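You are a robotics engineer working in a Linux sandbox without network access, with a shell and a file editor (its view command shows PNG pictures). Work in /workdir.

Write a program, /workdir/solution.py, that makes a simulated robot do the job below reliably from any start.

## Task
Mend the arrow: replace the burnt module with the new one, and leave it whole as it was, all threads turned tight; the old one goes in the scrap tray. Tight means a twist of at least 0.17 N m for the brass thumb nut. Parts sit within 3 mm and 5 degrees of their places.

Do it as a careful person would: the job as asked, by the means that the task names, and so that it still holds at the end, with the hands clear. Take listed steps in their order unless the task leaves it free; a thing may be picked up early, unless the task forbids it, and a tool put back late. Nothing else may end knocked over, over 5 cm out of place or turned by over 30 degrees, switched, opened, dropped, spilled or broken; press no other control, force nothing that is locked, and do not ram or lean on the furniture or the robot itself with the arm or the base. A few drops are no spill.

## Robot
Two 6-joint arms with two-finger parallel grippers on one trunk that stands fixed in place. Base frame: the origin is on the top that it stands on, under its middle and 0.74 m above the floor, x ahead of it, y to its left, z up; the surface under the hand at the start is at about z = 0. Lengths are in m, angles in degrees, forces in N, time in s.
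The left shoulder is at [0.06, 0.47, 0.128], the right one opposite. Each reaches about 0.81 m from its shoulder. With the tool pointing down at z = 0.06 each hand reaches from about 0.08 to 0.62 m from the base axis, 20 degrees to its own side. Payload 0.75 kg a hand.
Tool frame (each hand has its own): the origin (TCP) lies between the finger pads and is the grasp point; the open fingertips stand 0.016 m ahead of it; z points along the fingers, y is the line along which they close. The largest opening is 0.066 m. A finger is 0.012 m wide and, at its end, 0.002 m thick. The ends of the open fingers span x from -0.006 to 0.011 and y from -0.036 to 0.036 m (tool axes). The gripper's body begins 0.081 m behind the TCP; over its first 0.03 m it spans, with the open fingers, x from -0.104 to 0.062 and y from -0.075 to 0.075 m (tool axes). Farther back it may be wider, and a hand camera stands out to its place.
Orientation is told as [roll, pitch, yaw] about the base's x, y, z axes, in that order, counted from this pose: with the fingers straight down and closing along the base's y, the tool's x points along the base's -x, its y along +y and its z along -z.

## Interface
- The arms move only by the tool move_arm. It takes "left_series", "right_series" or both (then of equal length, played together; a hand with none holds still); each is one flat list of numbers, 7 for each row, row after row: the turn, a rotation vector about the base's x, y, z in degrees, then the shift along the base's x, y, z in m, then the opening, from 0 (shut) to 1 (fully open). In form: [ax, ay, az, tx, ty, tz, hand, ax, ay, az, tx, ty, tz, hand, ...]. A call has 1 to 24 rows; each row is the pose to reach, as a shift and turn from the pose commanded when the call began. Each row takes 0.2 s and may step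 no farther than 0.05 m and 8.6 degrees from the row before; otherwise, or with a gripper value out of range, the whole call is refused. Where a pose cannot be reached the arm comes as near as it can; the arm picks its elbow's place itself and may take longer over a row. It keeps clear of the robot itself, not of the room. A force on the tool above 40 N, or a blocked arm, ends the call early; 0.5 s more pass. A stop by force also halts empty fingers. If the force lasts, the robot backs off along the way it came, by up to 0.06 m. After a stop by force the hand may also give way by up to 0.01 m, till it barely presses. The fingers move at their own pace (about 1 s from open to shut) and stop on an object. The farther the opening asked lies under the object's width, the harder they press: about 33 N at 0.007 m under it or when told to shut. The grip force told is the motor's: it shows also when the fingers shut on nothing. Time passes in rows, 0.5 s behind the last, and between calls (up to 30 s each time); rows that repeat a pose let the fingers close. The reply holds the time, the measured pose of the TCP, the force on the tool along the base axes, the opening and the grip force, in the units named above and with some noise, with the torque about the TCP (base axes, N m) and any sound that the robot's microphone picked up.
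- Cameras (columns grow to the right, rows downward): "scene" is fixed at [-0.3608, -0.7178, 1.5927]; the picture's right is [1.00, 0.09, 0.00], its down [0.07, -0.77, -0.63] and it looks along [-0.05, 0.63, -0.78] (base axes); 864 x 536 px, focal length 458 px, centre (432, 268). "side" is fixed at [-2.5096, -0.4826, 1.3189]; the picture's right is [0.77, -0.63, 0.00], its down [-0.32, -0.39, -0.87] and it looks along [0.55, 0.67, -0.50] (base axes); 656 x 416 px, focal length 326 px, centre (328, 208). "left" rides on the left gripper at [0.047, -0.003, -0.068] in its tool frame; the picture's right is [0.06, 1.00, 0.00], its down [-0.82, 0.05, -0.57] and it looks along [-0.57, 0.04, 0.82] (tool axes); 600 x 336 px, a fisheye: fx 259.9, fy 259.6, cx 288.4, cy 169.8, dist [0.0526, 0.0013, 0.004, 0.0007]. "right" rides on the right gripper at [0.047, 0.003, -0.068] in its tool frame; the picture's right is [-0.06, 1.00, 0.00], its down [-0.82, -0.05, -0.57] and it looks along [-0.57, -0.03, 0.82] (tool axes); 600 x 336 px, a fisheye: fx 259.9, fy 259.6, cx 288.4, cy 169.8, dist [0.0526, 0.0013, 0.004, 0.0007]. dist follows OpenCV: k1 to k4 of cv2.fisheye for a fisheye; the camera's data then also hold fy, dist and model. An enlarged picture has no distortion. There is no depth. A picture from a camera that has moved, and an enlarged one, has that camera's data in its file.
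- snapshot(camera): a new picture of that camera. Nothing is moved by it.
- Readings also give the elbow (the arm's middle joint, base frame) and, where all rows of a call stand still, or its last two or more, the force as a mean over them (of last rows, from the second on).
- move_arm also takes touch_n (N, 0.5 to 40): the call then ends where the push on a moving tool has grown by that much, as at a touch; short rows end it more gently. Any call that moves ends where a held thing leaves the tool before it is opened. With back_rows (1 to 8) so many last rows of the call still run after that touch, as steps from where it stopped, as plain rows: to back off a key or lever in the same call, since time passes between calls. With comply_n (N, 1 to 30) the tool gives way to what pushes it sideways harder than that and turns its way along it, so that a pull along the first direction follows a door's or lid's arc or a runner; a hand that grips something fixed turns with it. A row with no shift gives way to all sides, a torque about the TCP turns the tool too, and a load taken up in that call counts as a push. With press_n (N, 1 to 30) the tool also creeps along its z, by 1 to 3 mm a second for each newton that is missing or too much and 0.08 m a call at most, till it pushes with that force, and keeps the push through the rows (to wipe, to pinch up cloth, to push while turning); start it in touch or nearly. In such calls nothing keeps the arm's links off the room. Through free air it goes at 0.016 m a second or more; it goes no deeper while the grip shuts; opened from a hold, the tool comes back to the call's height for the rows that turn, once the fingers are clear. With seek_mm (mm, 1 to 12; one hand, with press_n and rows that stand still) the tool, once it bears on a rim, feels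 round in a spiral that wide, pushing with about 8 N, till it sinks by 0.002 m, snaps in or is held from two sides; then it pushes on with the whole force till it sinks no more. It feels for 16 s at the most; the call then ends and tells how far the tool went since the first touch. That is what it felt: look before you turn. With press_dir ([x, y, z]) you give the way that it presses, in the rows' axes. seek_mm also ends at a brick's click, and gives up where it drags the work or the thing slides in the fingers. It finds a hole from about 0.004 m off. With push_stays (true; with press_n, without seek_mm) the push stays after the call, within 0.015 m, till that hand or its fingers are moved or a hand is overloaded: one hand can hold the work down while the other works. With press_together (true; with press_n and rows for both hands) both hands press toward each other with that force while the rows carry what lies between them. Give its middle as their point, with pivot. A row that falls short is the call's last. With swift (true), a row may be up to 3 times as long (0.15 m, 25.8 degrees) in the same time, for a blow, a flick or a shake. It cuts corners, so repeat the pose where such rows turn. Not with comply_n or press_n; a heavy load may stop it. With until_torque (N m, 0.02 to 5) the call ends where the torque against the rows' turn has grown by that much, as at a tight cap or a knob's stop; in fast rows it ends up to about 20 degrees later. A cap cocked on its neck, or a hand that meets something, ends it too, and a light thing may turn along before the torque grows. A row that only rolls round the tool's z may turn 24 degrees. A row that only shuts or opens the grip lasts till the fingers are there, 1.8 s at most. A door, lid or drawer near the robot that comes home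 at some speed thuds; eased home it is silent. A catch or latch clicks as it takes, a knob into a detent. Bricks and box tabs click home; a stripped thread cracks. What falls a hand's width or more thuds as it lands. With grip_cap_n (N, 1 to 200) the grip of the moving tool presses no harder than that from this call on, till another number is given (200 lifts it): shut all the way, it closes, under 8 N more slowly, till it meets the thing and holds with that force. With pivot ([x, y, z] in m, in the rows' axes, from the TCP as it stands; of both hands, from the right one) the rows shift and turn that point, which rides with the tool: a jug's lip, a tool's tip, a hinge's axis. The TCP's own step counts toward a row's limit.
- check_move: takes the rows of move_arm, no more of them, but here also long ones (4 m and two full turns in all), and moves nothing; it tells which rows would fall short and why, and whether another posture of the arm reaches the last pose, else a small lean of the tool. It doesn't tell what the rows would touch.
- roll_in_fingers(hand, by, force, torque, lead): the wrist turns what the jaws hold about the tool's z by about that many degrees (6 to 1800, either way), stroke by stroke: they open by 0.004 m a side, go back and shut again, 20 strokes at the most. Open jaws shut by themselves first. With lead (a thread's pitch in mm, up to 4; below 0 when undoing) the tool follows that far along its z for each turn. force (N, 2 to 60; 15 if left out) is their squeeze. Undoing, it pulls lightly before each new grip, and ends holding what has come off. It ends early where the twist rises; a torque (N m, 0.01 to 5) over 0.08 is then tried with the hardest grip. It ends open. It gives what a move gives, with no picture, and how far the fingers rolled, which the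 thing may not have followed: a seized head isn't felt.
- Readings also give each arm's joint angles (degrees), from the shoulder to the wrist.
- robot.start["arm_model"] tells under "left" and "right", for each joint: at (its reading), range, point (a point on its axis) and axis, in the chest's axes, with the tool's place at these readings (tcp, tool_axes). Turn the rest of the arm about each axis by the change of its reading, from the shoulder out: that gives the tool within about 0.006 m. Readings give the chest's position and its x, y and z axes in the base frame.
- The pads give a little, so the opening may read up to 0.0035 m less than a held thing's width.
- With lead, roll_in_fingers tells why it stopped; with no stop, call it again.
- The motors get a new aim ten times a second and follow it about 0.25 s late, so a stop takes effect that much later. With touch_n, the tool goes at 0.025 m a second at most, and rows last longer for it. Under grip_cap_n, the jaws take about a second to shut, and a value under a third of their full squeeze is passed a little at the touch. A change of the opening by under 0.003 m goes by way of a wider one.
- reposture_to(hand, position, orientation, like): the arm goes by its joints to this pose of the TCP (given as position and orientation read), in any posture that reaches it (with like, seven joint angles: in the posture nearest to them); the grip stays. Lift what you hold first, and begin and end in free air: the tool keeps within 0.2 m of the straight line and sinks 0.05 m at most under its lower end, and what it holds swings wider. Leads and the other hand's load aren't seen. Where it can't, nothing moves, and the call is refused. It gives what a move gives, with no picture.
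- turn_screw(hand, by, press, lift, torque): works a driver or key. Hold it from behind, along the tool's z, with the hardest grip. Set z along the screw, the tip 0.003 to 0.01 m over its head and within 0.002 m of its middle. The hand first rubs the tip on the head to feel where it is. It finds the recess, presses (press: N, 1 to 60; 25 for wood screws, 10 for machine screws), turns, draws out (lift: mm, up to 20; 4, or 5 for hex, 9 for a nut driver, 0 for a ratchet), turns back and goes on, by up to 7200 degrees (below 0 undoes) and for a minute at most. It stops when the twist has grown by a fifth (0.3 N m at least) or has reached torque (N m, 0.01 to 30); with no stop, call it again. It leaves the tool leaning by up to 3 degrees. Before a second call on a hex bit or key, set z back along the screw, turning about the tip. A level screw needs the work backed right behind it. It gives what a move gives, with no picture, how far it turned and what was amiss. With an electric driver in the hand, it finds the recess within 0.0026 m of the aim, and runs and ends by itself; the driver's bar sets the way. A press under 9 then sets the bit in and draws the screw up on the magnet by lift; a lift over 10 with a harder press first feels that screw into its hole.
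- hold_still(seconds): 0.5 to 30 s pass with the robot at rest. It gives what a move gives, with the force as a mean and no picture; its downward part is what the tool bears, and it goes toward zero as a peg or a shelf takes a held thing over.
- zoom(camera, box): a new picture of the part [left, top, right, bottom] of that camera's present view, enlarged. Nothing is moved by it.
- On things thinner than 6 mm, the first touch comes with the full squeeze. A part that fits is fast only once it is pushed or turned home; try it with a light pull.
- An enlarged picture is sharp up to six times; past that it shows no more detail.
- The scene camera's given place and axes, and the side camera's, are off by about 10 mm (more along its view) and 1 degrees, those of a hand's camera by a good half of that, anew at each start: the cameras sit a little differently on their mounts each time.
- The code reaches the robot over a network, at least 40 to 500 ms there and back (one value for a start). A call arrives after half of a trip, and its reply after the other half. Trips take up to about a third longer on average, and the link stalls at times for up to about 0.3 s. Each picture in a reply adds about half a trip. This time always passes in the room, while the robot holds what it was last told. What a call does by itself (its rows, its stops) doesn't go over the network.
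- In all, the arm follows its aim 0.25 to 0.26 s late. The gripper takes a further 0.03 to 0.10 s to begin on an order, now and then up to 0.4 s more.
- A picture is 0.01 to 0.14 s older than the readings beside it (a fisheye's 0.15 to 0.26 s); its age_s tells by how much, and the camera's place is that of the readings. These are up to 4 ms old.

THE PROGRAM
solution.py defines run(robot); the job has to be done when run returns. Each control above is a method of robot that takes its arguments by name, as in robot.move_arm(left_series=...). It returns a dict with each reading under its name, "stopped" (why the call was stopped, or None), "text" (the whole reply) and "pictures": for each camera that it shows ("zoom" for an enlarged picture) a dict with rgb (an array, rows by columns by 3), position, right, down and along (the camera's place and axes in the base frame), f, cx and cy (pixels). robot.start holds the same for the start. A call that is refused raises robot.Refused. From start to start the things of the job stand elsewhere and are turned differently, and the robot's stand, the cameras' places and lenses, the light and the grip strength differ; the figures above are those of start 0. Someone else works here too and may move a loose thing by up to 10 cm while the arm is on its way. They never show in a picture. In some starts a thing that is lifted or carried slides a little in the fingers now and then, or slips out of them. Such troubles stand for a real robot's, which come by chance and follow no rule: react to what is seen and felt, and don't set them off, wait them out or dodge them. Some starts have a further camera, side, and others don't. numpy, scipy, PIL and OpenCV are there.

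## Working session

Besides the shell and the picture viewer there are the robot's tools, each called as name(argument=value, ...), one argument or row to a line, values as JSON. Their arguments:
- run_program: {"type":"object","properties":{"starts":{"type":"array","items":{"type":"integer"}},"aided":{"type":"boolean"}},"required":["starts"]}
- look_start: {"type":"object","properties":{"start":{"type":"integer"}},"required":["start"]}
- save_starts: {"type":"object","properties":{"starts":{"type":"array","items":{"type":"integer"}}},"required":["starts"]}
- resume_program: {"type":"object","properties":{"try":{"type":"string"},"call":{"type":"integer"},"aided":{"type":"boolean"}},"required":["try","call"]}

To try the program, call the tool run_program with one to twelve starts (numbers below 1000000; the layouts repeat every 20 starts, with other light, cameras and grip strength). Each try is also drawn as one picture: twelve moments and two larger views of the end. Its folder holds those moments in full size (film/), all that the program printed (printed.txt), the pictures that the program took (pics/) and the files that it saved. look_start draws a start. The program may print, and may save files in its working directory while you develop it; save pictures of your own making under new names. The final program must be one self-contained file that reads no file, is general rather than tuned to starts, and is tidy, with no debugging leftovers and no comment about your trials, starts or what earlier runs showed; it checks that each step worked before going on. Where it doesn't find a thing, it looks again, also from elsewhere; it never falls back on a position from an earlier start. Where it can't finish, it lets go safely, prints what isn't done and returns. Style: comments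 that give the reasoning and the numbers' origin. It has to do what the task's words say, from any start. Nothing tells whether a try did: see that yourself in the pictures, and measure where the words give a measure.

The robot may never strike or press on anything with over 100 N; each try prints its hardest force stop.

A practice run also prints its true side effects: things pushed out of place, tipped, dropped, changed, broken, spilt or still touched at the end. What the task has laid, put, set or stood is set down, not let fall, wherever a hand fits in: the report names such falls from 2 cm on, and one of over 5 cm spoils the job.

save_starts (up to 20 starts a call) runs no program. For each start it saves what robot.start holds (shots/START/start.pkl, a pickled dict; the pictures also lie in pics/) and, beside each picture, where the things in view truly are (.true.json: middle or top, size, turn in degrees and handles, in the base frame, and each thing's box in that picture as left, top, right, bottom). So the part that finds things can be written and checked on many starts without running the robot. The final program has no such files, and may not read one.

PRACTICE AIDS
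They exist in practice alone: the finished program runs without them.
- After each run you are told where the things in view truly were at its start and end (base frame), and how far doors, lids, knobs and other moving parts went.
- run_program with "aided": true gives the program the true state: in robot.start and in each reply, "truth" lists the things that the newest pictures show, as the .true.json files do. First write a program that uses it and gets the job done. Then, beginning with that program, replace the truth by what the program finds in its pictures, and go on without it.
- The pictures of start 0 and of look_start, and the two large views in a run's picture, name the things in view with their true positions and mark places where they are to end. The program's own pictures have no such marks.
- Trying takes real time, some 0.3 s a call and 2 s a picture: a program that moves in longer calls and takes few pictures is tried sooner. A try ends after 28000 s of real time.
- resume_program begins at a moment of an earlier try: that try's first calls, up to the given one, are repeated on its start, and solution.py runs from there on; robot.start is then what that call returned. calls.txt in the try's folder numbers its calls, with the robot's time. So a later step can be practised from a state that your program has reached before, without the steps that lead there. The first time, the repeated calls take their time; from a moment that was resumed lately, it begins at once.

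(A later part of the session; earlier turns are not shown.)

View /workdir/pics/all_scene.png

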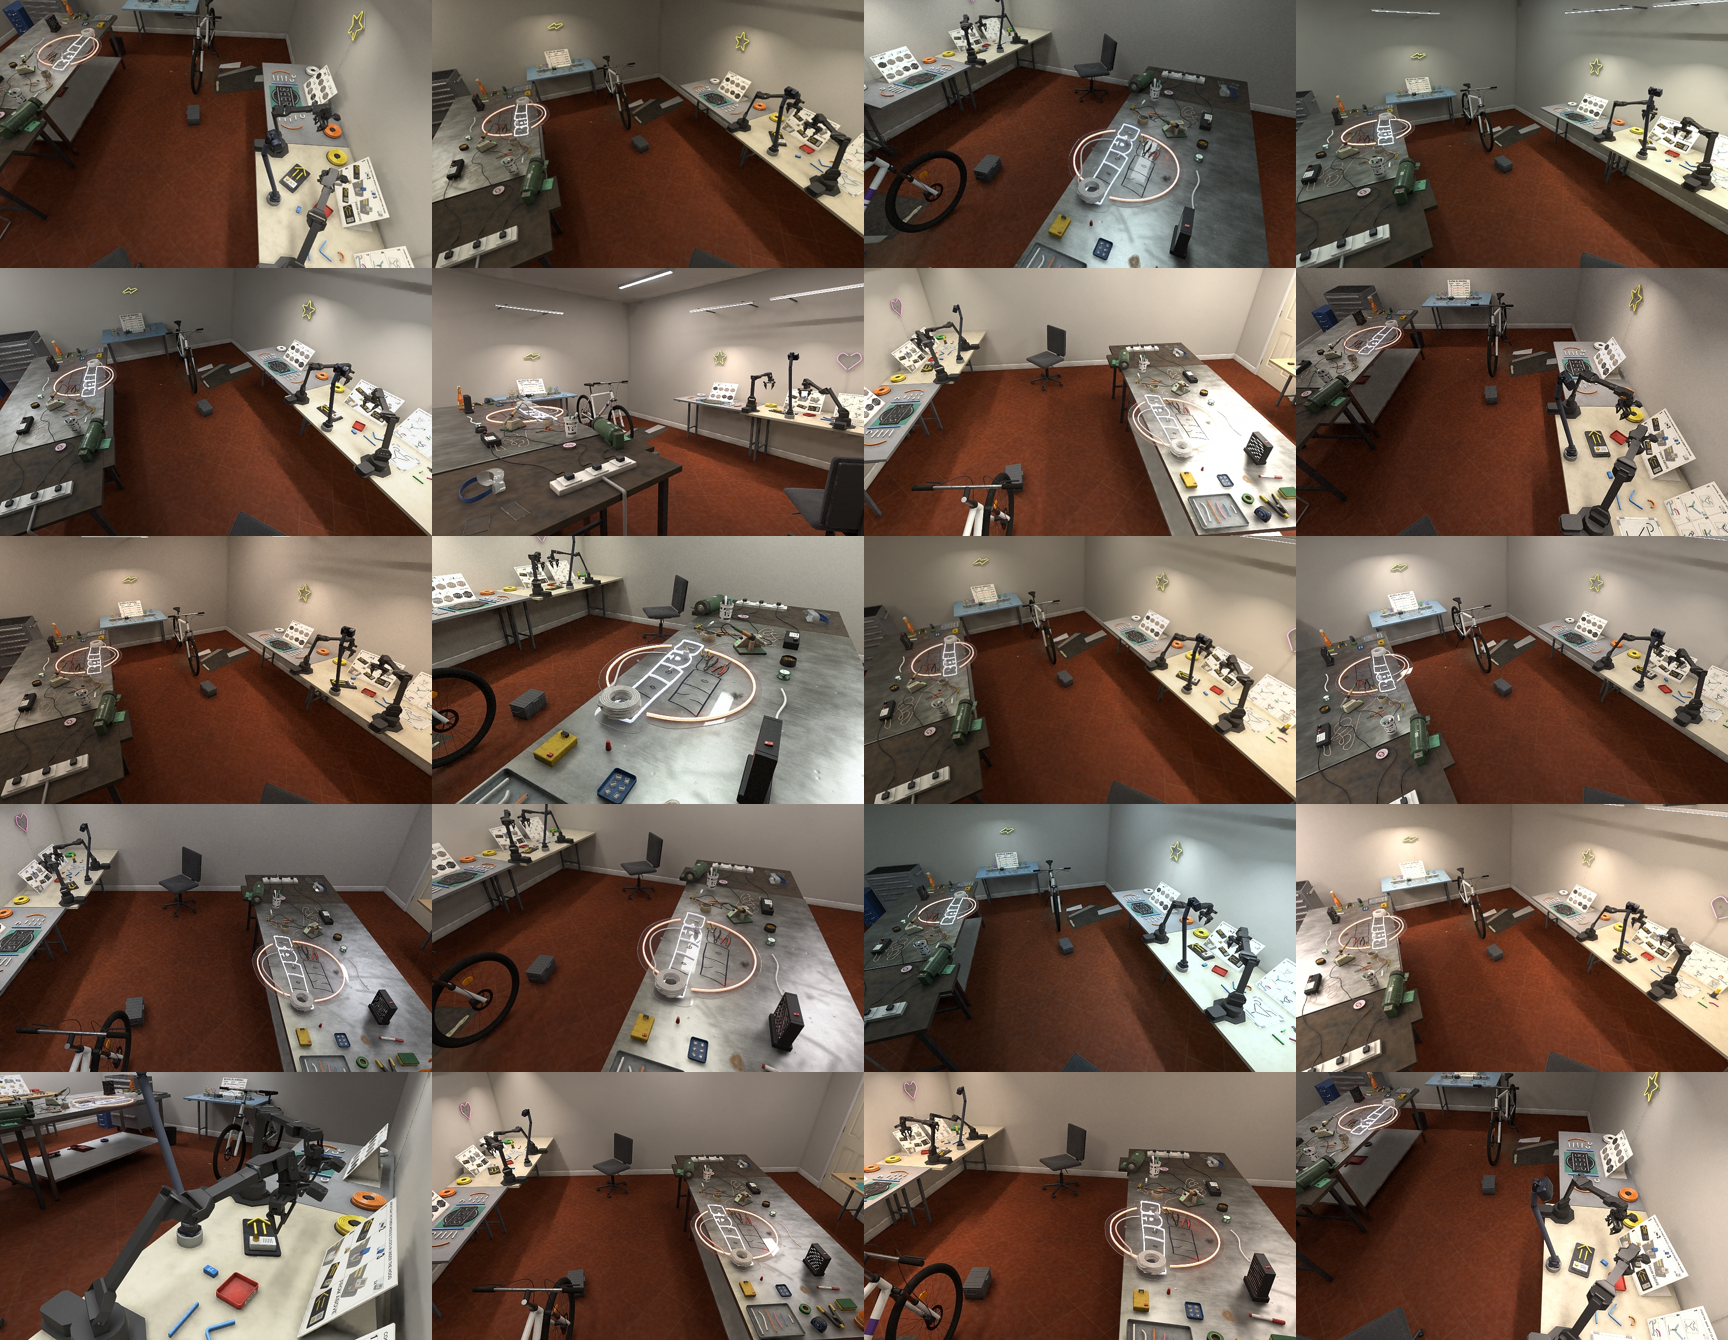

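```bash
cd /workdir; cat > lib0.py <<'EOF'
import numpy as np, cv2, pickle
from scipy.spatial.transform import Rotation as Rot
R0 = np.diag([-1.0, 1.0, -1.0])
def rpy2R(o):
    return Rot.from_euler('xyz', o, degrees=True).as_matrix() @ R0
def R2rpy(R):
    return Rot.from_matrix(R @ R0).as_euler('xyz', degrees=True)
class Arm:
    def __init__(s, robot, side):
        s.r=robot; s.side=side; s.last=robot.start
        s.p=np.array(robot.start[side+'_position']); s.R=rpy2R(robot.start[side+'_orientation']); s.g=1.0
    def go(s,p,R=None,g=None,step=0.035,astep=7,hold=2,**kw):
        p=np.array(p,float); R=s.R if R is None else R; g=s.g if g is None else g
        rv=Rot.from_matrix(R@s.R.T).as_rotvec(degrees=True); d=p-s.p
        n=int(max(1,np.ceil(np.linalg.norm(d)/step),np.ceil(np.linalg.norm(rv)/astep)))
        fr=[(i+1)/n for i in range(n)]+[1.0]*hold
        done=0.0
        while fr:
            part,fr=fr[:24],fr[24:]
            rows=[]
            for f in part: rows+=list(rv*(f-done))+list(d*(f-done))+[g]
            s.last=s.r.move_arm(**{s.side+'_series':[float(x) for x in rows]},**kw)
            done=part[-1]
        s.p=p;s.R=R;s.g=g
        print(s.side,'cmd',p.round(4),R2rpy(R).round(1),'got',s.last[s.side+'_position'],s.last[s.side+'_orientation'],s.last['stopped'],s.last[s.side+'_wrist_force'], list(s.last['pictures']))
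        return s.last
EOF
cat lib0.py > solution.py; cat >> solution.py <<'EOF'
def run(robot):
    r=robot.zoom(camera='scene',box=[590,200,864,500]); print(r['text'])
    r=robot.zoom(camera='scene',box=[400,300,560,400])
    A=Arm(robot,'right'); L=Arm(robot,'left')
    r=L.go([0.3,0.42,0.25]); print(r['text'])
    A.go([0.36,-0.01,0.2],rpy2R([0,-20,0]))
    robot.snapshot(camera='right')
    for b in ([100,0,300,170],[200,0,400,170],[300,0,500,170],[100,100,300,270],[200,100,400,270],[300,100,500,270]):
        robot.zoom(camera='right',box=b)
    A.go([0.28,0.09,0.12],rpy2R([0,10,0]))
    robot.snapshot(camera='right')
    robot.zoom(camera='right',box=[200,40,400,200])
EOF
```

```text
(no output)
```

run_program(
  starts=[16],
  aided=true,
)

```text
start 16: the program ran to its end; ended at 10 s after 14 calls; force stops 0; side effects: none; picture: runs/002_start16/film.png
truly, at the start (base frame, m): arrow sign board middle [0.227, 0.157, 0.024], turned -63.0 degrees; grey hood middle [0.261, 0.09, 0.026], turned -63.0 degrees; new module middle [0.163, -0.119, 0.01], turned 80.0 degrees; brass thumb nut middle [0.239, 0.079, 0.047], turned -63.0 degrees; scrap tray top [0.276, -0.152, 0.004], turned 82.0 degrees; scrap tray middle [0.276, -0.152, 0.012], turned 82.0 degrees; arrow sign leaflet middle [0.571, -0.008, 0.133], turned -90.0 degrees; yellow neon reel middle [0.545, 0.405, 0.018], turned -138.0 degrees; blue neon vee middle [0.294, -0.315, 0.008], turned -86.0 degrees; orange neon curl middle [0.391, -0.34, 0.008], turned -98.0 degrees; long blue neon stroke middle [0.195, -0.315, 0.008], turned -93.0 degrees
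truly, at the end (base frame, m): arrow sign board middle [0.227, 0.157, 0.024], turned -63.0 degrees; grey hood middle [0.261, 0.09, 0.026], turned -63.0 degrees; new module middle [0.163, -0.119, 0.01], turned 80.0 degrees; brass thumb nut middle [0.239, 0.079, 0.047], turned -63.0 degrees; scrap tray top [0.276, -0.152, 0.004], turned 82.0 degrees; scrap tray middle [0.276, -0.152, 0.012], turned 82.0 degrees; arrow sign leaflet middle [0.571, -0.008, 0.133], turned -90.0 degrees; yellow neon reel middle [0.545, 0.405, 0.018], turned -138.0 degrees; orange neon arc middle [0.225, 0.714, 0.008], turned 180.0 degrees; blue neon vee middle [0.294, -0.315, 0.008], turned -86.0 degrees; long blue neon stroke middle [0.195, -0.315, 0.008], turned -93.0 degrees; orange neon curl middle [0.391, -0.34, 0.008], turned -98.0 degrees
1.79 times; it has an f, cx and cy of its own
left cmd [0.3  0.42 0.25] [ 0.7  0.9 -0.1] got [0.3023, 0.4162, 0.2538] [0.2, 0.9, -0.2] None [5.3, -1.9, 2.6] []
clock: 3.0
left_position: [0.3023, 0.4162, 0.2538]
left_orientation: [0.2, 0.9, -0.2]
left_wrist_force: [5.3, -1.9, 2.6]
left_mean force: [5.39, -2.15, 2.73]
left_wrist_torque: [-0.02, -0.1, 0.07]
left_opening: 0.066
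left_finger_force: 0.1
left_joint angles: [12.5, -20.2, 0.0, 105.8, 0.0, 95.4, 12.3]
left_elbow: [0.013, 0.4801, 0.43]
right_position: [0.3483, -0.0422, 0.2092]
right_orientation: [-1.0, 0.8, 0.6]
right_wrist_force: [-1.6, -2.6, -1.4]
right_mean force: [-1.56, -2.46, -1.2]
right_wrist_torque: [0.11, 0.05, 0.04]
right_opening: 0.066
right_finger_force: 0.0
right_joint angles: [56.0, 38.1, 0.0, 36.2, 0.1, 107.0, 55.4]
right_elbow: [0.1899, -0.2782, 0.3278]
left joints allow a turn about the tool's z of: [180.0, -160.0]
chest position: [0.0001, -0.0, 0.1279]
chest axes: [[1.0, 0.0, 0.0], [0.0, 1.0, 0.0], [0.0, 0.0, 1.0]]
right cmd [ 0.36 -0.01  0.2 ] [  0. -20.   0.] got [0.3616, -0.0092, 0.1909] [-1.0, -19.5, 0.7] None [7.8, 13.0, 3.4] []
right cmd [0.28 0.09 0.12] [ 0. 10.  0.] got [0.322, 0.0335, 0.1639] [-0.2, -6.4, 0.3] None [-2.9, -6.8, -0.3] []
```

```bash
cd /workdir; ls -R runs/002_start16; cat runs/002_start16/calls.txt | cut -c1-300; head -20 runs/002_start16/printed.txt
```

```text
runs/002_start16:
calls.txt
film
film.png
pics
printed.txt
solution.py

runs/002_start16/film:
00_0s.png
01_0s.png
02_0s.png
03_5s.png
04_5s.png
05_5s.png
06_5s.png
07_5s.png
08_5s.png
09_10s.png
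10_10s.png
11_10s.png

runs/002_start16/pics:
000_left.json
000_left.png
000_right.json
000_right.png
000_scene.json
000_scene.png
000_side.json
000_side.png
001_zoom.json
001_zoom.png
002_zoom.json
002_zoom.png
005_right.json
005_right.png
006_zoom.json
006_zoom.png
008_zoom.json
008_zoom.png
009_zoom.json
009_zoom.png
010_zoom.json
010_zoom.png
011_zoom.json
011_zoom.png
012_zoom.json
012_zoom.png
014_right.json
014_right.png
015_zoom.json
015_zoom.png
1 0.2 s zoom
2 0.6 s zoom
3 3.0 s move_arm
4 4.8 s move_arm
5 5.0 s snapshot
6 5.4 s zoom
7 5.7 s zoom
8 6.1 s zoom
9 6.5 s zoom
10 6.8 s zoom
11 7.2 s zoom
12 8.7 s move_arm
13 9.0 s snapshot
14 9.3 s zoom
1.79 times; it has an f, cx and cy of its own
left cmd [0.3  0.42 0.25] [ 0.7  0.9 -0.1] got [0.3023, 0.4162, 0.2538] [0.2, 0.9, -0.2] None [5.3, -1.9, 2.6] []
clock: 3.0
left_position: [0.3023, 0.4162, 0.2538]
left_orientation: [0.2, 0.9, -0.2]
left_wrist_force: [5.3, -1.9, 2.6]
left_mean force: [5.39, -2.15, 2.73]
left_wrist_torque: [-0.02, -0.1, 0.07]
left_opening: 0.066
left_finger_force: 0.1
left_joint angles: [12.5, -20.2, 0.0, 105.8, 0.0, 95.4, 12.3]
left_elbow: [0.013, 0.4801, 0.43]
right_position: [0.3483, -0.0422, 0.2092]
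right_orientation: [-1.0, 0.8, 0.6]
right_wrist_force: [-1.6, -2.6, -1.4]
right_mean force: [-1.56, -2.46, -1.2]
right_wrist_torque: [0.11, 0.05, 0.04]
right_opening: 0.066
right_finger_force: 0.0
right_joint angles: [56.0, 38.1, 0.0, 36.2, 0.1, 107.0, 55.4]
```

View /workdir/runs/002_start16/film.png

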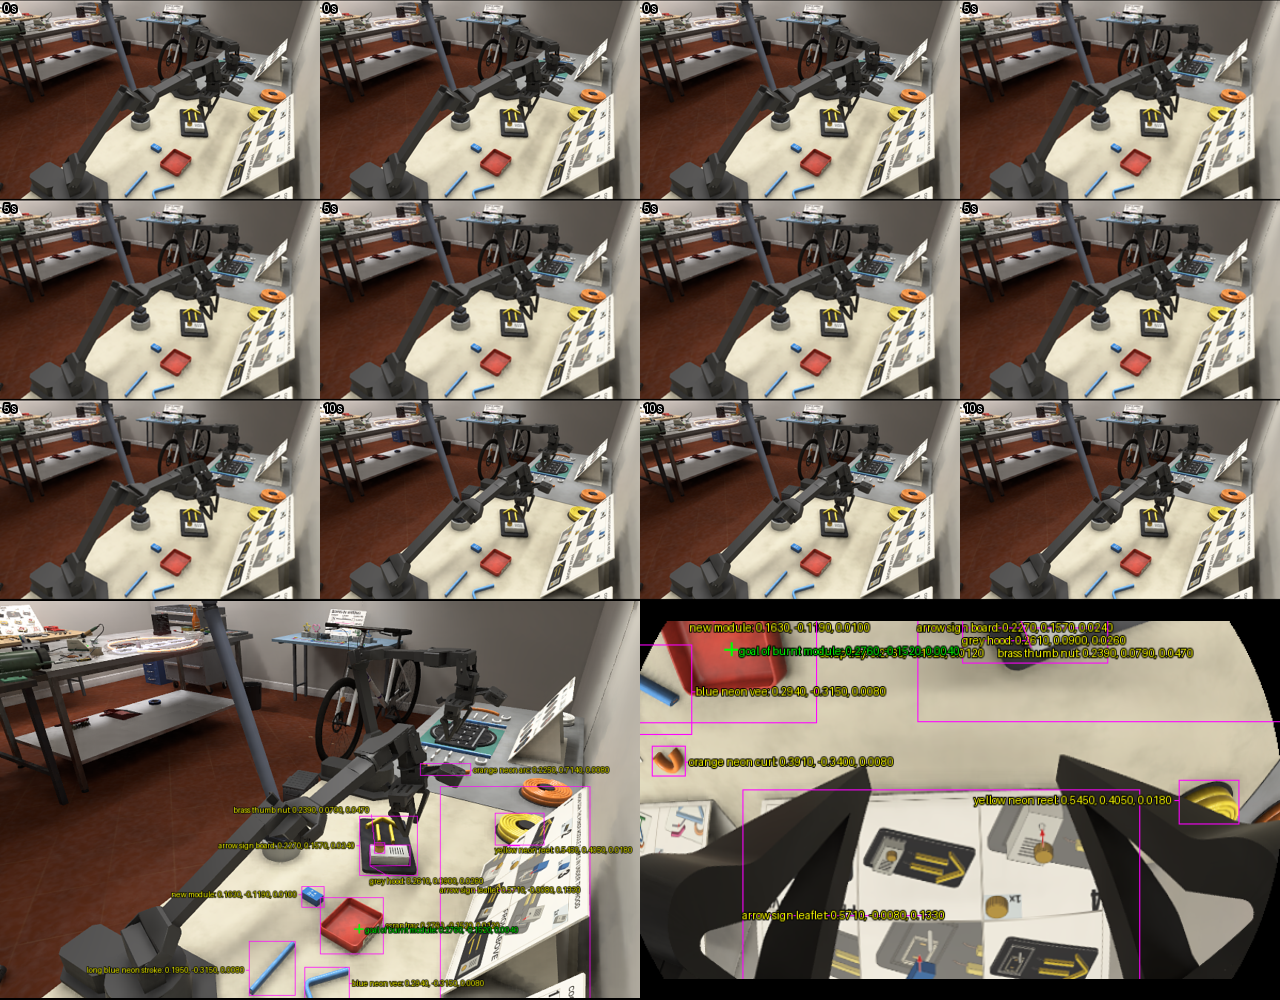

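View /workdir/runs/002_start16/pics/001_zoom.png

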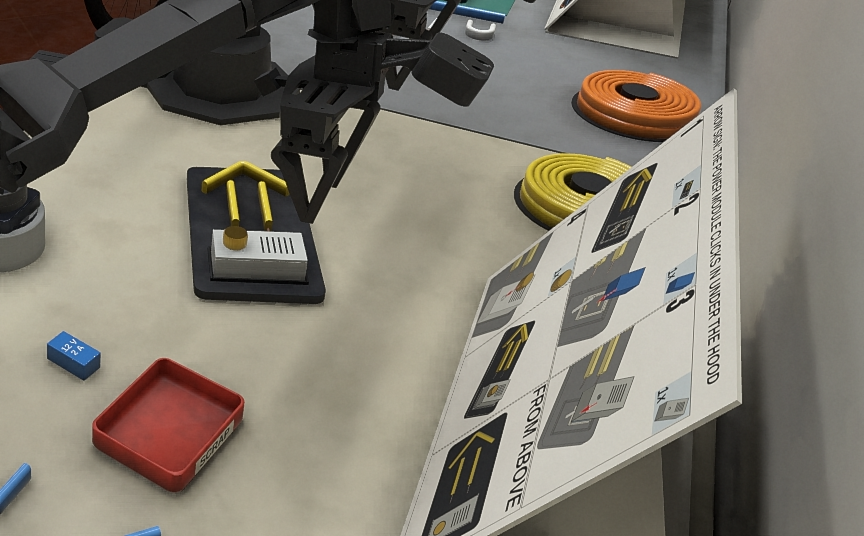

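View /workdir/runs/002_start16/pics/002_zoom.png

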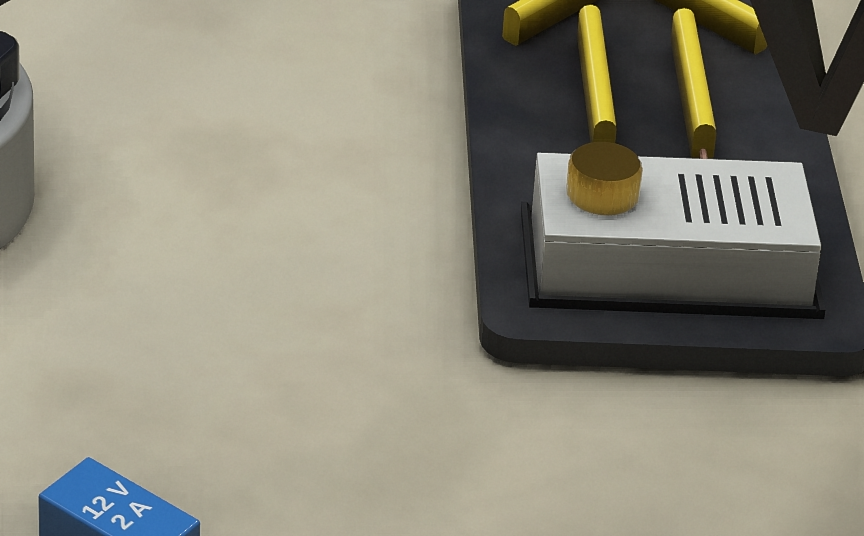

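View /workdir/runs/002_start16/pics/005_right.png

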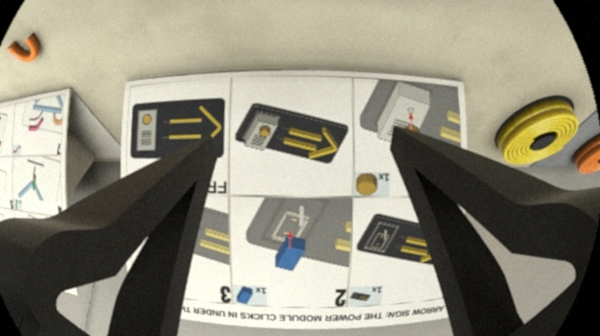

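```bash
cd /workdir; python3 -c "
from PIL import Image
import glob
fs=['006','008','009','010','011','012']
ims=[Image.open(f'runs/002_start16/pics/{f}_zoom.png').rotate(180) for f in fs]
print([i.size for i in ims])
w,h=ims[0].size
W=Image.new('RGB',(w*3,h*2))
for i,m in enumerate(ims[::-1]): W.paste(m,(w*(i%3),h*(i//3)))
W.save('pics/leaf.png')
"; cat runs/002_start16/pics/006_zoom.json runs/002_start16/pics/015_zoom.json
```

```text
[(600, 600), (600, 600), (600, 600), (600, 600), (600, 600), (600, 600)]
{"position": [0.294, -0.0064, 0.239], "right": [0.0498, 0.9988, 0.003], "down": [0.5783, -0.0312, 0.8153], "along": [0.8143, -0.0389, -0.5791], "f": 573.0, "cx": 570.7, "cy": 557.1, "age_s": 0.179}{"position": [0.2679, 0.0362, 0.2267], "right": [0.0541, 0.9985, 0.005], "down": [0.7481, -0.0438, 0.6621], "along": [0.6614, -0.0321, -0.7494], "f": 690.1, "cx": 261.7, "cy": 454.1, "age_s": 0.172}
```

View /workdir/pics/leaf.png

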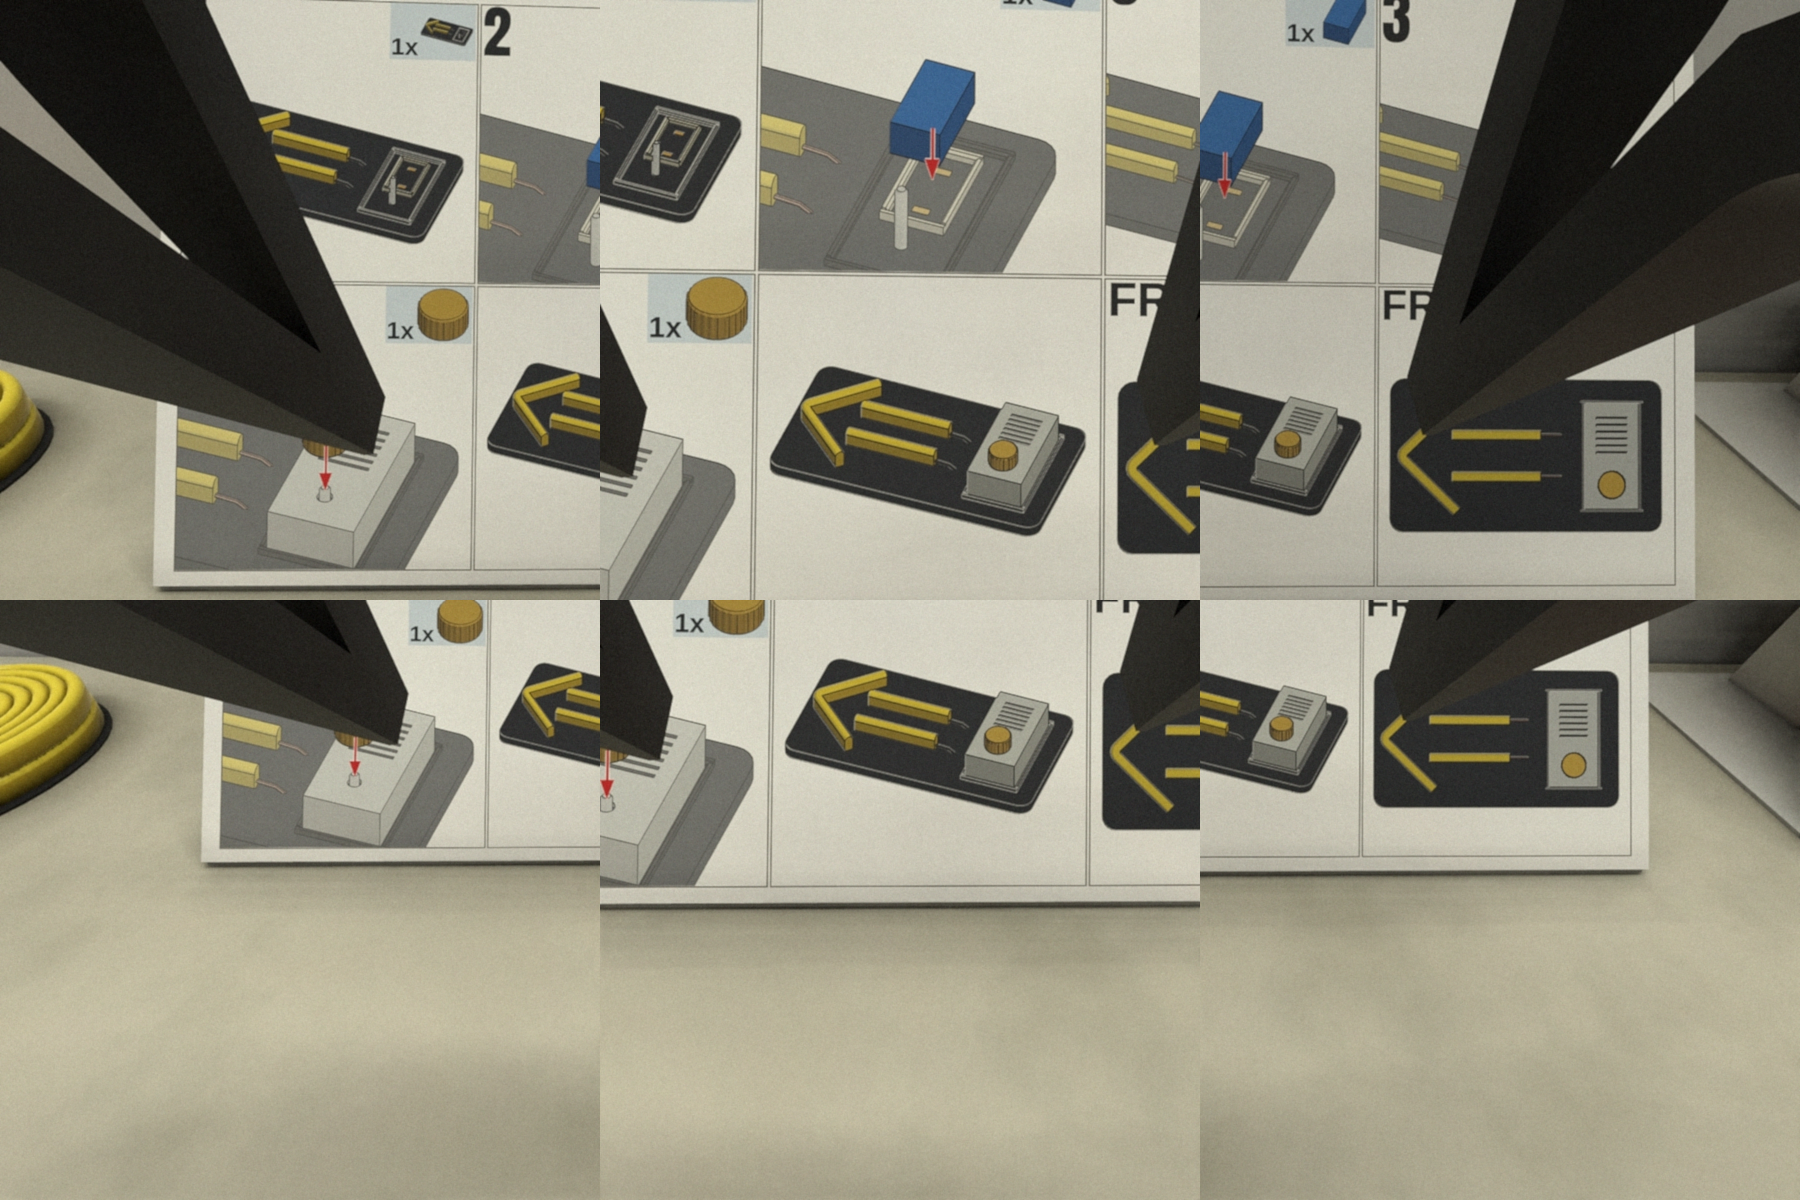

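```bash
cd /workdir; cat lib0.py > solution.py; cat >> solution.py <<'EOF'
def run(robot):
    T={t['name']:t for t in robot.start['truth'] if 'centre' in t} if isinstance(robot.start['truth'],list) else None
    print(type(robot.start['truth']))
    A=Arm(robot,'right'); L=Arm(robot,'left')
    A.go([0.3,-0.27,0.22])
    nut=np.array(T['brass thumb nut']['centre']); yaw=T['grey hood']['yaw']+90
    hood=np.array(T['grey hood']['centre'])
    R=rpy2R([0,0,yaw]); ex=np.array([np.cos(np.radians(yaw)),np.sin(np.radians(yaw)),0])
    L.go([0.26,0.12,0.2],rpy2R([0,25,0]))
    r=robot.snapshot(camera='left'); print(r.keys(), r['text'], r['truth'])
    r=robot.zoom(camera='left',box=[0,0,600,336]); print(r['text'],{k:(v if k!='rgb' else v.shape) for k,v in r['pictures']['zoom'].items()})
    L.go(hood+[0,0,0.1]-0.03*ex,R)
    robot.snapshot(camera='left')
    r=robot.zoom(camera='left',box=[120,0,480,200]); print(r['text'],{k:(v if k!='rgb' else v.shape) for k,v in r['pictures']['zoom'].items()})
    L.go(nut+[0,0,0.04],R)
    robot.snapshot(camera='left')
    r=robot.zoom(camera='left',box=[160,0,420,200])
    p=L.p.copy()
    for d in ([.001,0,0],[.002,0,0],[.003,0,0],[.004,0,0],[.003,0,0],[.002,0,0],[.001,0,0],[0,0,0],[-.001,0,0],[-.002,0,0],[-.004,0,0],[-.006,0,0],[0,0,0],[0,.001,0],[0,.002,0],[0,.004,0],[0,.002,0],[0,0,0],[0,-.002,0],[0,-.004,0],[0,0,0],[0,0,.002],[0,0,.004],[0,0,.008],[0,0,.012],[0,0,.008],[0,0,.004],[0,0,0]):
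        L.go(p+d,hold=0)
        print('   ',L.last['left_joint angles'],L.last['clock'])
    robot.zoom(camera='scene',box=[400,240,560,400])
    L.go(p+[0,0,0.03],g=0.4,hold=5)
    robot.snapshot(camera='left')
    L.go(p+[0,0,0.03],g=0.0,hold=5)
    robot.snapshot(camera='left')
    print(robot.check_move(left_series=[0,0,0,0.05,-0.1,0,1, 0,0,0,0.1,-0.2,0,1]))
EOF
```

```text
(no output)
```

run_program(
  starts=[16],
  aided=true,
)

```text
start 16: the program ran to its end; ended at 43 s after 44 calls; force stops 0; side effects: none; picture: runs/003_start16/film.png
truly, at the start (base frame, m): arrow sign board middle [0.227, 0.157, 0.024], turned -63.0 degrees; grey hood middle [0.261, 0.09, 0.026], turned -63.0 degrees; new module middle [0.163, -0.119, 0.01], turned 80.0 degrees; brass thumb nut middle [0.239, 0.079, 0.047], turned -63.0 degrees; scrap tray top [0.276, -0.152, 0.004], turned 82.0 degrees; scrap tray middle [0.276, -0.152, 0.012], turned 82.0 degrees; arrow sign leaflet middle [0.571, -0.008, 0.133], turned -90.0 degrees; yellow neon reel middle [0.545, 0.405, 0.018], turned -138.0 degrees; blue neon vee middle [0.294, -0.315, 0.008], turned -86.0 degrees; orange neon curl middle [0.391, -0.34, 0.008], turned -98.0 degrees; long blue neon stroke middle [0.195, -0.315, 0.008], turned -93.0 degrees
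truly, at the end (base frame, m): arrow sign board middle [0.227, 0.157, 0.024], turned -63.0 degrees; grey hood middle [0.261, 0.09, 0.026], turned -63.0 degrees; new module middle [0.163, -0.119, 0.01], turned 80.0 degrees; brass thumb nut middle [0.239, 0.079, 0.047], turned -63.0 degrees; scrap tray top [0.276, -0.152, 0.004], turned 82.0 degrees; blue neon vee middle [0.294, -0.315, 0.008], turned -86.0 degrees; orange neon curl middle [0.391, -0.34, 0.008], turned -98.0 degrees; long blue neon stroke middle [0.195, -0.315, 0.008], turned -93.0 degrees; scrap tray middle [0.276, -0.152, 0.012], turned 82.0 degrees; arrow sign leaflet middle [0.571, -0.008, 0.133], turned -90.0 degrees; marked clear plate middle [0.27, -0.53, 0.005], turned -90.0 degrees; cocktail sign leaflet middle [0.569, -0.53, 0.133], turned -90.0 degrees
]
    [65.8, 18.3, 0.0, 92.3, -0.8, 70.1, 92.8] 36.6
left cmd [0.239 0.079 0.087] [ 0.  0. 27.] got [0.2387, 0.0798, 0.0866] [0.4, -0.8, 26.8] None [2.0, -4.0, 0.6] []
    [65.8, 18.3, 0.0, 92.8, -0.8, 69.4, 92.8] 37.5
left cmd [0.239 0.079 0.117] [ 0.  0. 27.] got [0.2372, 0.0832, 0.1079] [1.9, -0.9, 26.8] None [-0.3, -0.7, -3.6] []
left cmd [0.239 0.079 0.117] [ 0.  0. 27.] got [0.2378, 0.083, 0.1087] [1.7, -1.0, 26.8] None [0.8, -1.6, -3.3] []
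{'stopped': None, 'text': 'left hand would fall short: row 2 (row 2: the arm is stretched; short by 0.08 m and 0.0 degrees; no clear posture reaches the last pose from here)', 'left hand would fall short': 'row 2 (row 2: the arm is stretched; short by 0.08 m and 0.0 degrees; no clear posture reaches the last pose from here)', 'truth': [{'name': 'arrow sign board', 'centre': [0.227, 0.157, 0.024], 'size': [0.24, 0.132, 0.047], 'yaw': -63.0, 'tilt': 0, 'foot_top_z': [0.0, 0.047]}, {'name': 'grey hood', 'centre': [0.261, 0.09, 0.026], 'size': [0.048, 0.092, 0.028], 'yaw': -63.0, 'tilt': 0, 'foot_top_z': [0.012, 0.04]}, {'name': 'new module', 'centre': [0.163, -0.119, 0.01], 'size': [0.024, 0.046, 0.019], 'yaw': 80.0, 'tilt': 0, 'foot_top_z': [0.0, 0.019]}, {'name': 'brass thumb nut', 'centre': [0.239, 0.079, 0.047], 'size': [0.025, 0.025, 0.014], 'yaw': -63.0, 'tilt': 0, 'foot_top_z': [0.04, 0.054]}, {'name': 'scrap tray', 'top': [0.276, -0.152, 0.004], 'size': [0.104, 0.084], 'yaw': 82.0}, {'name': 'blue neon vee', 'centre': [0.294, -0.315, 0.008], 'size': [0.122, 0.06, 0.016], 'yaw': -86.0, 'tilt': 0, 'foot_top_z': [0.0, 0.016]}, {'name': 'orange neon curl', 'centre': [0.391, -0.34, 0.008], 'size': [0.05, 0.035, 0.016], 'yaw': -98.0, 'tilt': 0, 'foot_top_z': [0.0, 0.016]}, {'name': 'long blue neon stroke', 'centre': [0.195, -0.315, 0.008], 'size': [0.124, 0.008, 0.016], 'yaw': -93.0, 'tilt': 0, 'foot_top_z': [0.0, 0.016]}, {'name': 'scrap tray', 'centre': [0.276, -0.152, 0.012], 'size': [0.11, 0.09, 0.024], 'yaw': 82.0, 'tilt': 0, 'foot_top_z': [0.0, 0.024]}, {'name': 'arrow sign leaflet', 'centre': [0.571, -0.008, 0.133], 'size': [0.42, 0.193, 0.265], 'yaw': -90.0, 'tilt': 0, 'foot_top_z': [0.0, 0.265]}, {'name': 'marked clear plate', 'centre': [0.27, -0.53, 0.005], 'size':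 [0.2, 0.21, 0.004], 'yaw': -90.0, 'tilt': 0, 'foot_top_z': [0.003, 0.007]}, {'name': 'cocktail sign leaflet', 'centre': [0.569, -0.53, 0.133], 'size': [0.42, 0.193, 0.265], 'yaw': -90.0, 'tilt': 0, 'foot_top_z': [0.0, 0.265]}], 'pictures': {}}
```

```bash
cd /workdir; cut -c1-260 runs/003_start16/printed.txt; ls runs/003_start16/pics
```

```text
<class 'list'>
right cmd [ 0.3  -0.27  0.22] [-1.   0.9  0.6] got [0.3, -0.2681, 0.2262] [-0.6, 1.0, 0.6] None [5.1, 6.0, 3.1] []
left cmd [0.26 0.12 0.2 ] [ 0. 25.  0.] got [0.2605, 0.1226, 0.1986] [0.3, 24.4, 0.3] None [-5.7, 7.4, -2.2] []
dict_keys(['stopped', 'text', 'taken', 'truth', 'pictures']) taken [{'name': 'arrow sign board', 'centre': [0.227, 0.157, 0.024], 'size': [0.24, 0.132, 0.047], 'yaw': -63.0, 'tilt': 0, 'foot_top_z': [0.0, 0.047]}, {'name': 'grey hood', 'centre': [0.261, 0.09, 
0.54 times; it has an f, cx and cy of its own {'position': array([0.2463, 0.1194, 0.2798]), 'right': array([-0.0563,  0.998 ,  0.0289]), 'down': array([0.9811, 0.0499, 0.1866]), 'along': array([ 0.1847,  0.0389, -0.982 ]), 'f': 139.9, 'cx': 299.8, 'cy': 299.8,
left cmd [0.2343 0.0764 0.126 ] [ 0.  0. 27.] got [0.2357, 0.0776, 0.1291] [-0.1, -0.7, 26.7] None [1.5, -2.2, 2.8] []
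1.23 times; it has an f, cx and cy of its own {'position': array([0.1943, 0.0536, 0.1966]), 'right': array([-0.5022,  0.8648, -0.0026]), 'down': array([0.7008, 0.4088, 0.5846]), 'along': array([ 0.5066,  0.2917, -0.8113]), 'f': 319.9, 'cx': 273.3, 'cy': 422.5,
left cmd [0.239 0.079 0.087] [ 0.  0. 27.] got [0.2357, 0.0769, 0.0905] [-0.3, -0.7, 26.6] None [0.2, -0.9, 2.2] []
left cmd [0.24  0.079 0.087] [ 0.  0. 27.] got [0.2369, 0.0774, 0.0899] [-0.3, -0.7, 26.7] None [-0.4, -1.0, 2.8] []
    [66.1, 17.9, 0.0, 92.7, -0.8, 69.1, 93.0] 11.6
left cmd [0.241 0.079 0.087] [ 0.  0. 27.] got [0.2377, 0.0777, 0.0897] [-0.3, -0.7, 26.7] None [-1.4, -0.6, 2.2] []
    [66.0, 17.9, 0.0, 92.7, -0.8, 69.1, 92.8] 12.6
left cmd [0.242 0.079 0.087] [ 0.  0. 27.] got [0.2389, 0.0786, 0.0893] [-0.3, -0.7, 26.7] None [-0.7, 1.3, 2.4] []
    [65.8, 17.9, 0.0, 92.7, -0.8, 69.1, 92.7] 13.5
left cmd [0.243 0.079 0.087] [ 0.  0. 27.] got [0.2392, 0.0788, 0.0889] [-0.1, -0.8, 26.7] None [-2.5, 3.1, -0.3] []
    [65.7, 18.0, 0.0, 92.8, -0.8, 69.2, 92.6] 14.5
left cmd [0.242 0.079 0.087] [ 0.  0. 27.] got [0.2393, 0.0789, 0.0889] [-0.1, -0.8, 26.7] None [-1.4, 1.7, 0.4] []
    [65.7, 18.0, 0.0, 92.8, -0.8, 69.2, 92.6] 15.4
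left cmd [0.241 0.079 0.087] [ 0.  0. 27.] got [0.2393, 0.0789, 0.0888] [-0.1, -0.8, 26.7] None [0.6, -0.2, 2.5] []
    [65.7, 18.0, 0.0, 92.8, -0.8, 69.2, 92.6] 16.4
left cmd [0.24  0.079 0.087] [ 0.  0. 27.] got [0.2389, 0.0798, 0.0877] [0.0, -0.8, 26.7] None [1.5, -3.1, 2.8] []
    [65.7, 18.0, 0.0, 93.0, -0.8, 69.0, 92.6] 17.4
left cmd [0.239 0.079 0.087] [ 0.  0. 27.] got [0.2389, 0.0799, 0.0876] [0.0, -0.8, 26.7] None [0.9, -1.4, 1.2] []
    [65.7, 18.0, 0.0, 93.0, -0.8, 69.0, 92.6] 18.3
left cmd [0.238 0.079 0.087] [ 0.  0. 27.] got [0.2389, 0.08, 0.0875] [0.1, -0.8, 26.7] None [1.1, -0.3, 1.0] []
    [65.7, 18.0, 0.0, 93.0, -0.8, 69.0, 92.6] 19.3
left cmd [0.237 0.079 0.087] [ 0.  0. 27.] got [0.2386, 0.0803, 0.087] [0.1, -0.8, 26.8] None [2.3, -4.0, 1.1] []
    [65.7, 18.0, 0.0, 93.1, -0.8, 69.0, 92.8] 20.2
left cmd [0.235 0.079 0.087] [ 0.  0. 27.] got [0.2378, 0.0807, 0.0861] [0.3, -0.8, 26.9] None [2.3, -2.5, 0.1] []
    [65.8, 18.0, 0.0, 93.3, -0.8, 69.0, 93.0] 21.2
left cmd [0.233 0.079 0.087] [ 0.  0. 27.] got [0.2347, 0.0814, 0.0845] [0.6, -0.8, 26.9] None [3.0, -5.7, 0.8] []
    [66.2, 18.0, 0.0, 93.6, -0.8, 69.0, 93.3] 22.1
left cmd [0.239 0.079 0.087] [ 0.  0. 27.] got [0.2351, 0.0815, 0.0847] [0.6, -0.8, 26.7] None [-3.1, 5.3, -0.7] []
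    [66.1, 18.0, 0.0, 93.5, -0.8, 69.0, 93.1] 23.1
left cmd [0.239 0.08  0.087] [ 0.  0. 27.] got [0.2355, 0.0813, 0.085] [0.6, -0.8, 26.7] None [-1.0, -0.8, 0.0] []
    [66.0, 18.0, 0.0, 93.5, -0.8, 69.1, 93.0] 24.0
left cmd [0.239 0.081 0.087] [ 0.  0. 27.] got [0.2357, 0.0814, 0.085] [0.6, -0.8, 26.7] None [1.2, -2.9, -1.0] []
    [66.0, 18.0, 0.0, 93.5, -0.8, 69.1, 93.0] 25.0
left cmd [0.239 0.083 0.087] [ 0.  0. 27.] got [0.2368, 0.0829, 0.0836] [0.6, -0.8, 26.7] None [2.1, -6.0, 1.3] []
    [65.8, 18.0, 0.0, 93.8, -0.8, 68.8, 92.8] 25.9
left cmd [0.239 0.081 0.087] [ 0.  0. 27.] got [0.2369, 0.0832, 0.0835] [0.7, -0.8, 26.8] None [-0.1, -0.5, -0.4] []
    [65.8, 18.0, 0.0, 93.9, -0.8, 68.8, 92.8] 26.9
left cmd [0.239 0.079 0.087] [ 0.  0. 27.] got [0.2369, 0.0826, 0.0845] [0.7, -0.8, 26.8] None [-2.7, 6.1, -1.8] []
    [65.8, 18.0, 0.0, 93.7, -0.8, 69.0, 92.8] 27.8
left cmd [0.239 0.077 0.087] [ 0.  0. 27.] got [0.2378, 0.0808, 0.0865] [0.4, -0.8, 26.8] None [-3.7, 7.6, -1.2] []
    [65.8, 18.1, 0.0, 93.2, -0.8, 69.2, 92.8] 28.8
left cmd [0.239 0.075 0.087] [ 0.  0. 27.] got [0.2385, 0.079, 0.086] [0.3, -0.8, 26.8] None [-4.0, 8.0, -1.7] []
    [65.8, 18.4, 0.0, 92.6, -0.8, 69.3, 92.8] 29.7
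left cmd [0.239 0.079 0.087] [ 0.  0. 27.] got [0.2385, 0.0789, 0.0861] [0.3, -0.8, 26.8] None [2.2, -3.7, 0.5] []
    [65.8, 18.4, 0.0, 92.6, -0.8, 69.3, 92.8] 30.7
left cmd [0.239 0.079 0.089] [ 0.  0. 27.] got [0.2383, 0.0794, 0.086] [0.5, -0.8, 26.8] None [1.2, -2.6, -1.1] []
    [65.8, 18.4, 0.0, 92.6, -0.8, 69.4, 92.8] 31.7
left cmd [0.239 0.079 0.091] [ 0.  0. 27.] got [0.2382, 0.0799, 0.0863] [0.6, -0.8, 26.8] None [2.2, -3.9, -1.4] []
    [65.8, 18.4, 0.0, 92.6, -0.8, 69.6, 92.8] 32.8
left cmd [0.239 0.079 0.095] [ 0.  0. 27.] got [0.2375, 0.082, 0.0863] [1.3, -0.9, 26.8] None [0.8, -3.4, -4.5] []
    [65.8, 18.4, 0.0, 92.6, -0.8, 70.3, 92.8] 33.7
left cmd [0.239 0.079 0.099] [ 0.  0. 27.] got [0.2371, 0.083, 0.0885] [1.7, -0.9, 26.8] None [1.3, -0.8, -4.7] []
    [65.8, 18.4, 0.0, 92.3, -0.8, 71.0, 92.8] 34.7
left cmd [0.239 0.079 0.095] [ 0.  0. 27.] got [0.2373, 0.082, 0.0887] [1.4, -0.9, 26.8] None [1.3, -3.9, -1.5] []
    [65.8, 18.3, 0.0, 92.3, -0.8, 70.7, 92.8] 35.6
left cmd [0.239 0.079 0.091] [ 0.  0. 27.] got [0.2384, 0.0799, 0.0886] [0.7, -0.8, 26.8] None [2.9, -4.7, 0.3] []
    [65.8, 18.3, 0.0, 92.3, -0.8, 70.1, 92.8] 36.6
left cmd [0.239 0.079 0.087] [ 0.  0. 27.] got [0.2387, 0.0798, 0.0866] [0.4, -0.8, 26.8] None [2.0, -4.0, 0.6] []
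    [65.8, 18.3, 0.0, 92.8, -0.8, 69.4, 92.8] 37.5
left cmd [0.239 0.079 0.117] [ 0.  0. 27.] got [0.2372, 0.0832, 0.1079] [1.9, -0.9, 26.8] None [-0.3, -0.7, -3.6] []
left cmd [0.239 0.079 0.117] [ 0.  0. 27.] got [0.2378, 0.083, 0.1087] [1.7, -1.0, 26.8] None [0.8, -1.6, -3.3] []
{'stopped': None, 'text': 'left hand would fall short: row 2 (row 2: the arm is stretched; short by 0.08 m and 0.0 degrees; no clear posture reaches the last pose from here)', 'left hand would fall short': 'row 2 (row 2: the arm is stretched; short by 0.08 m a
000_left.json
000_left.png
000_right.json
000_right.png
000_scene.json
000_scene.png
000_side.json
000_side.png
003_left.json
003_left.png
004_zoom.json
004_zoom.png
007_left.json
007_left.png
008_zoom.json
008_zoom.png
010_left.json
010_left.png
011_zoom.json
011_zoom.png
045_zoom.json
045_zoom.png
048_left.json
048_left.png
050_left.json
050_left.png
```

```bash
cd /workdir; cat > mont.py <<'EOF'
import sys
from PIL import Image, ImageDraw
def mont(out, files, cols=3, scale=1.0):
    ims=[Image.open(f).convert('RGB') for f in files]
    ims=[m.resize((int(m.width*scale),int(m.height*scale)),Image.LANCZOS) for m in ims]
    w=max(m.width for m in ims); rows=[ims[i:i+cols] for i in range(0,len(ims),cols)]
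    H=sum(max(m.height for m in r) for r in rows)
    W=Image.new('RGB',(w*min(cols,len(ims)),H)); y=0;k=0
    for r in rows:
        for i,m in enumerate(r):
            W.paste(m,(w*i,y)); ImageDraw.Draw(W).text((w*i+3,y+3),files[k].split('/')[-1],fill=(255,0,255)); k+=1
        y+=max(m.height for m in r)
    W.save(out)
if __name__=='__main__':
    mont(sys.argv[1], sys.argv[4:], int(sys.argv[2]), float(sys.argv[3]))
EOF
P=runs/003_start16/pics; python3 mont.py pics/m.png 3 1 $P/003_left.png $P/007_left.png $P/010_left.png $P/004_zoom.png $P/008_zoom.png $P/011_zoom.png $P/048_left.png $P/050_left.png
```

```text
(no output)
```

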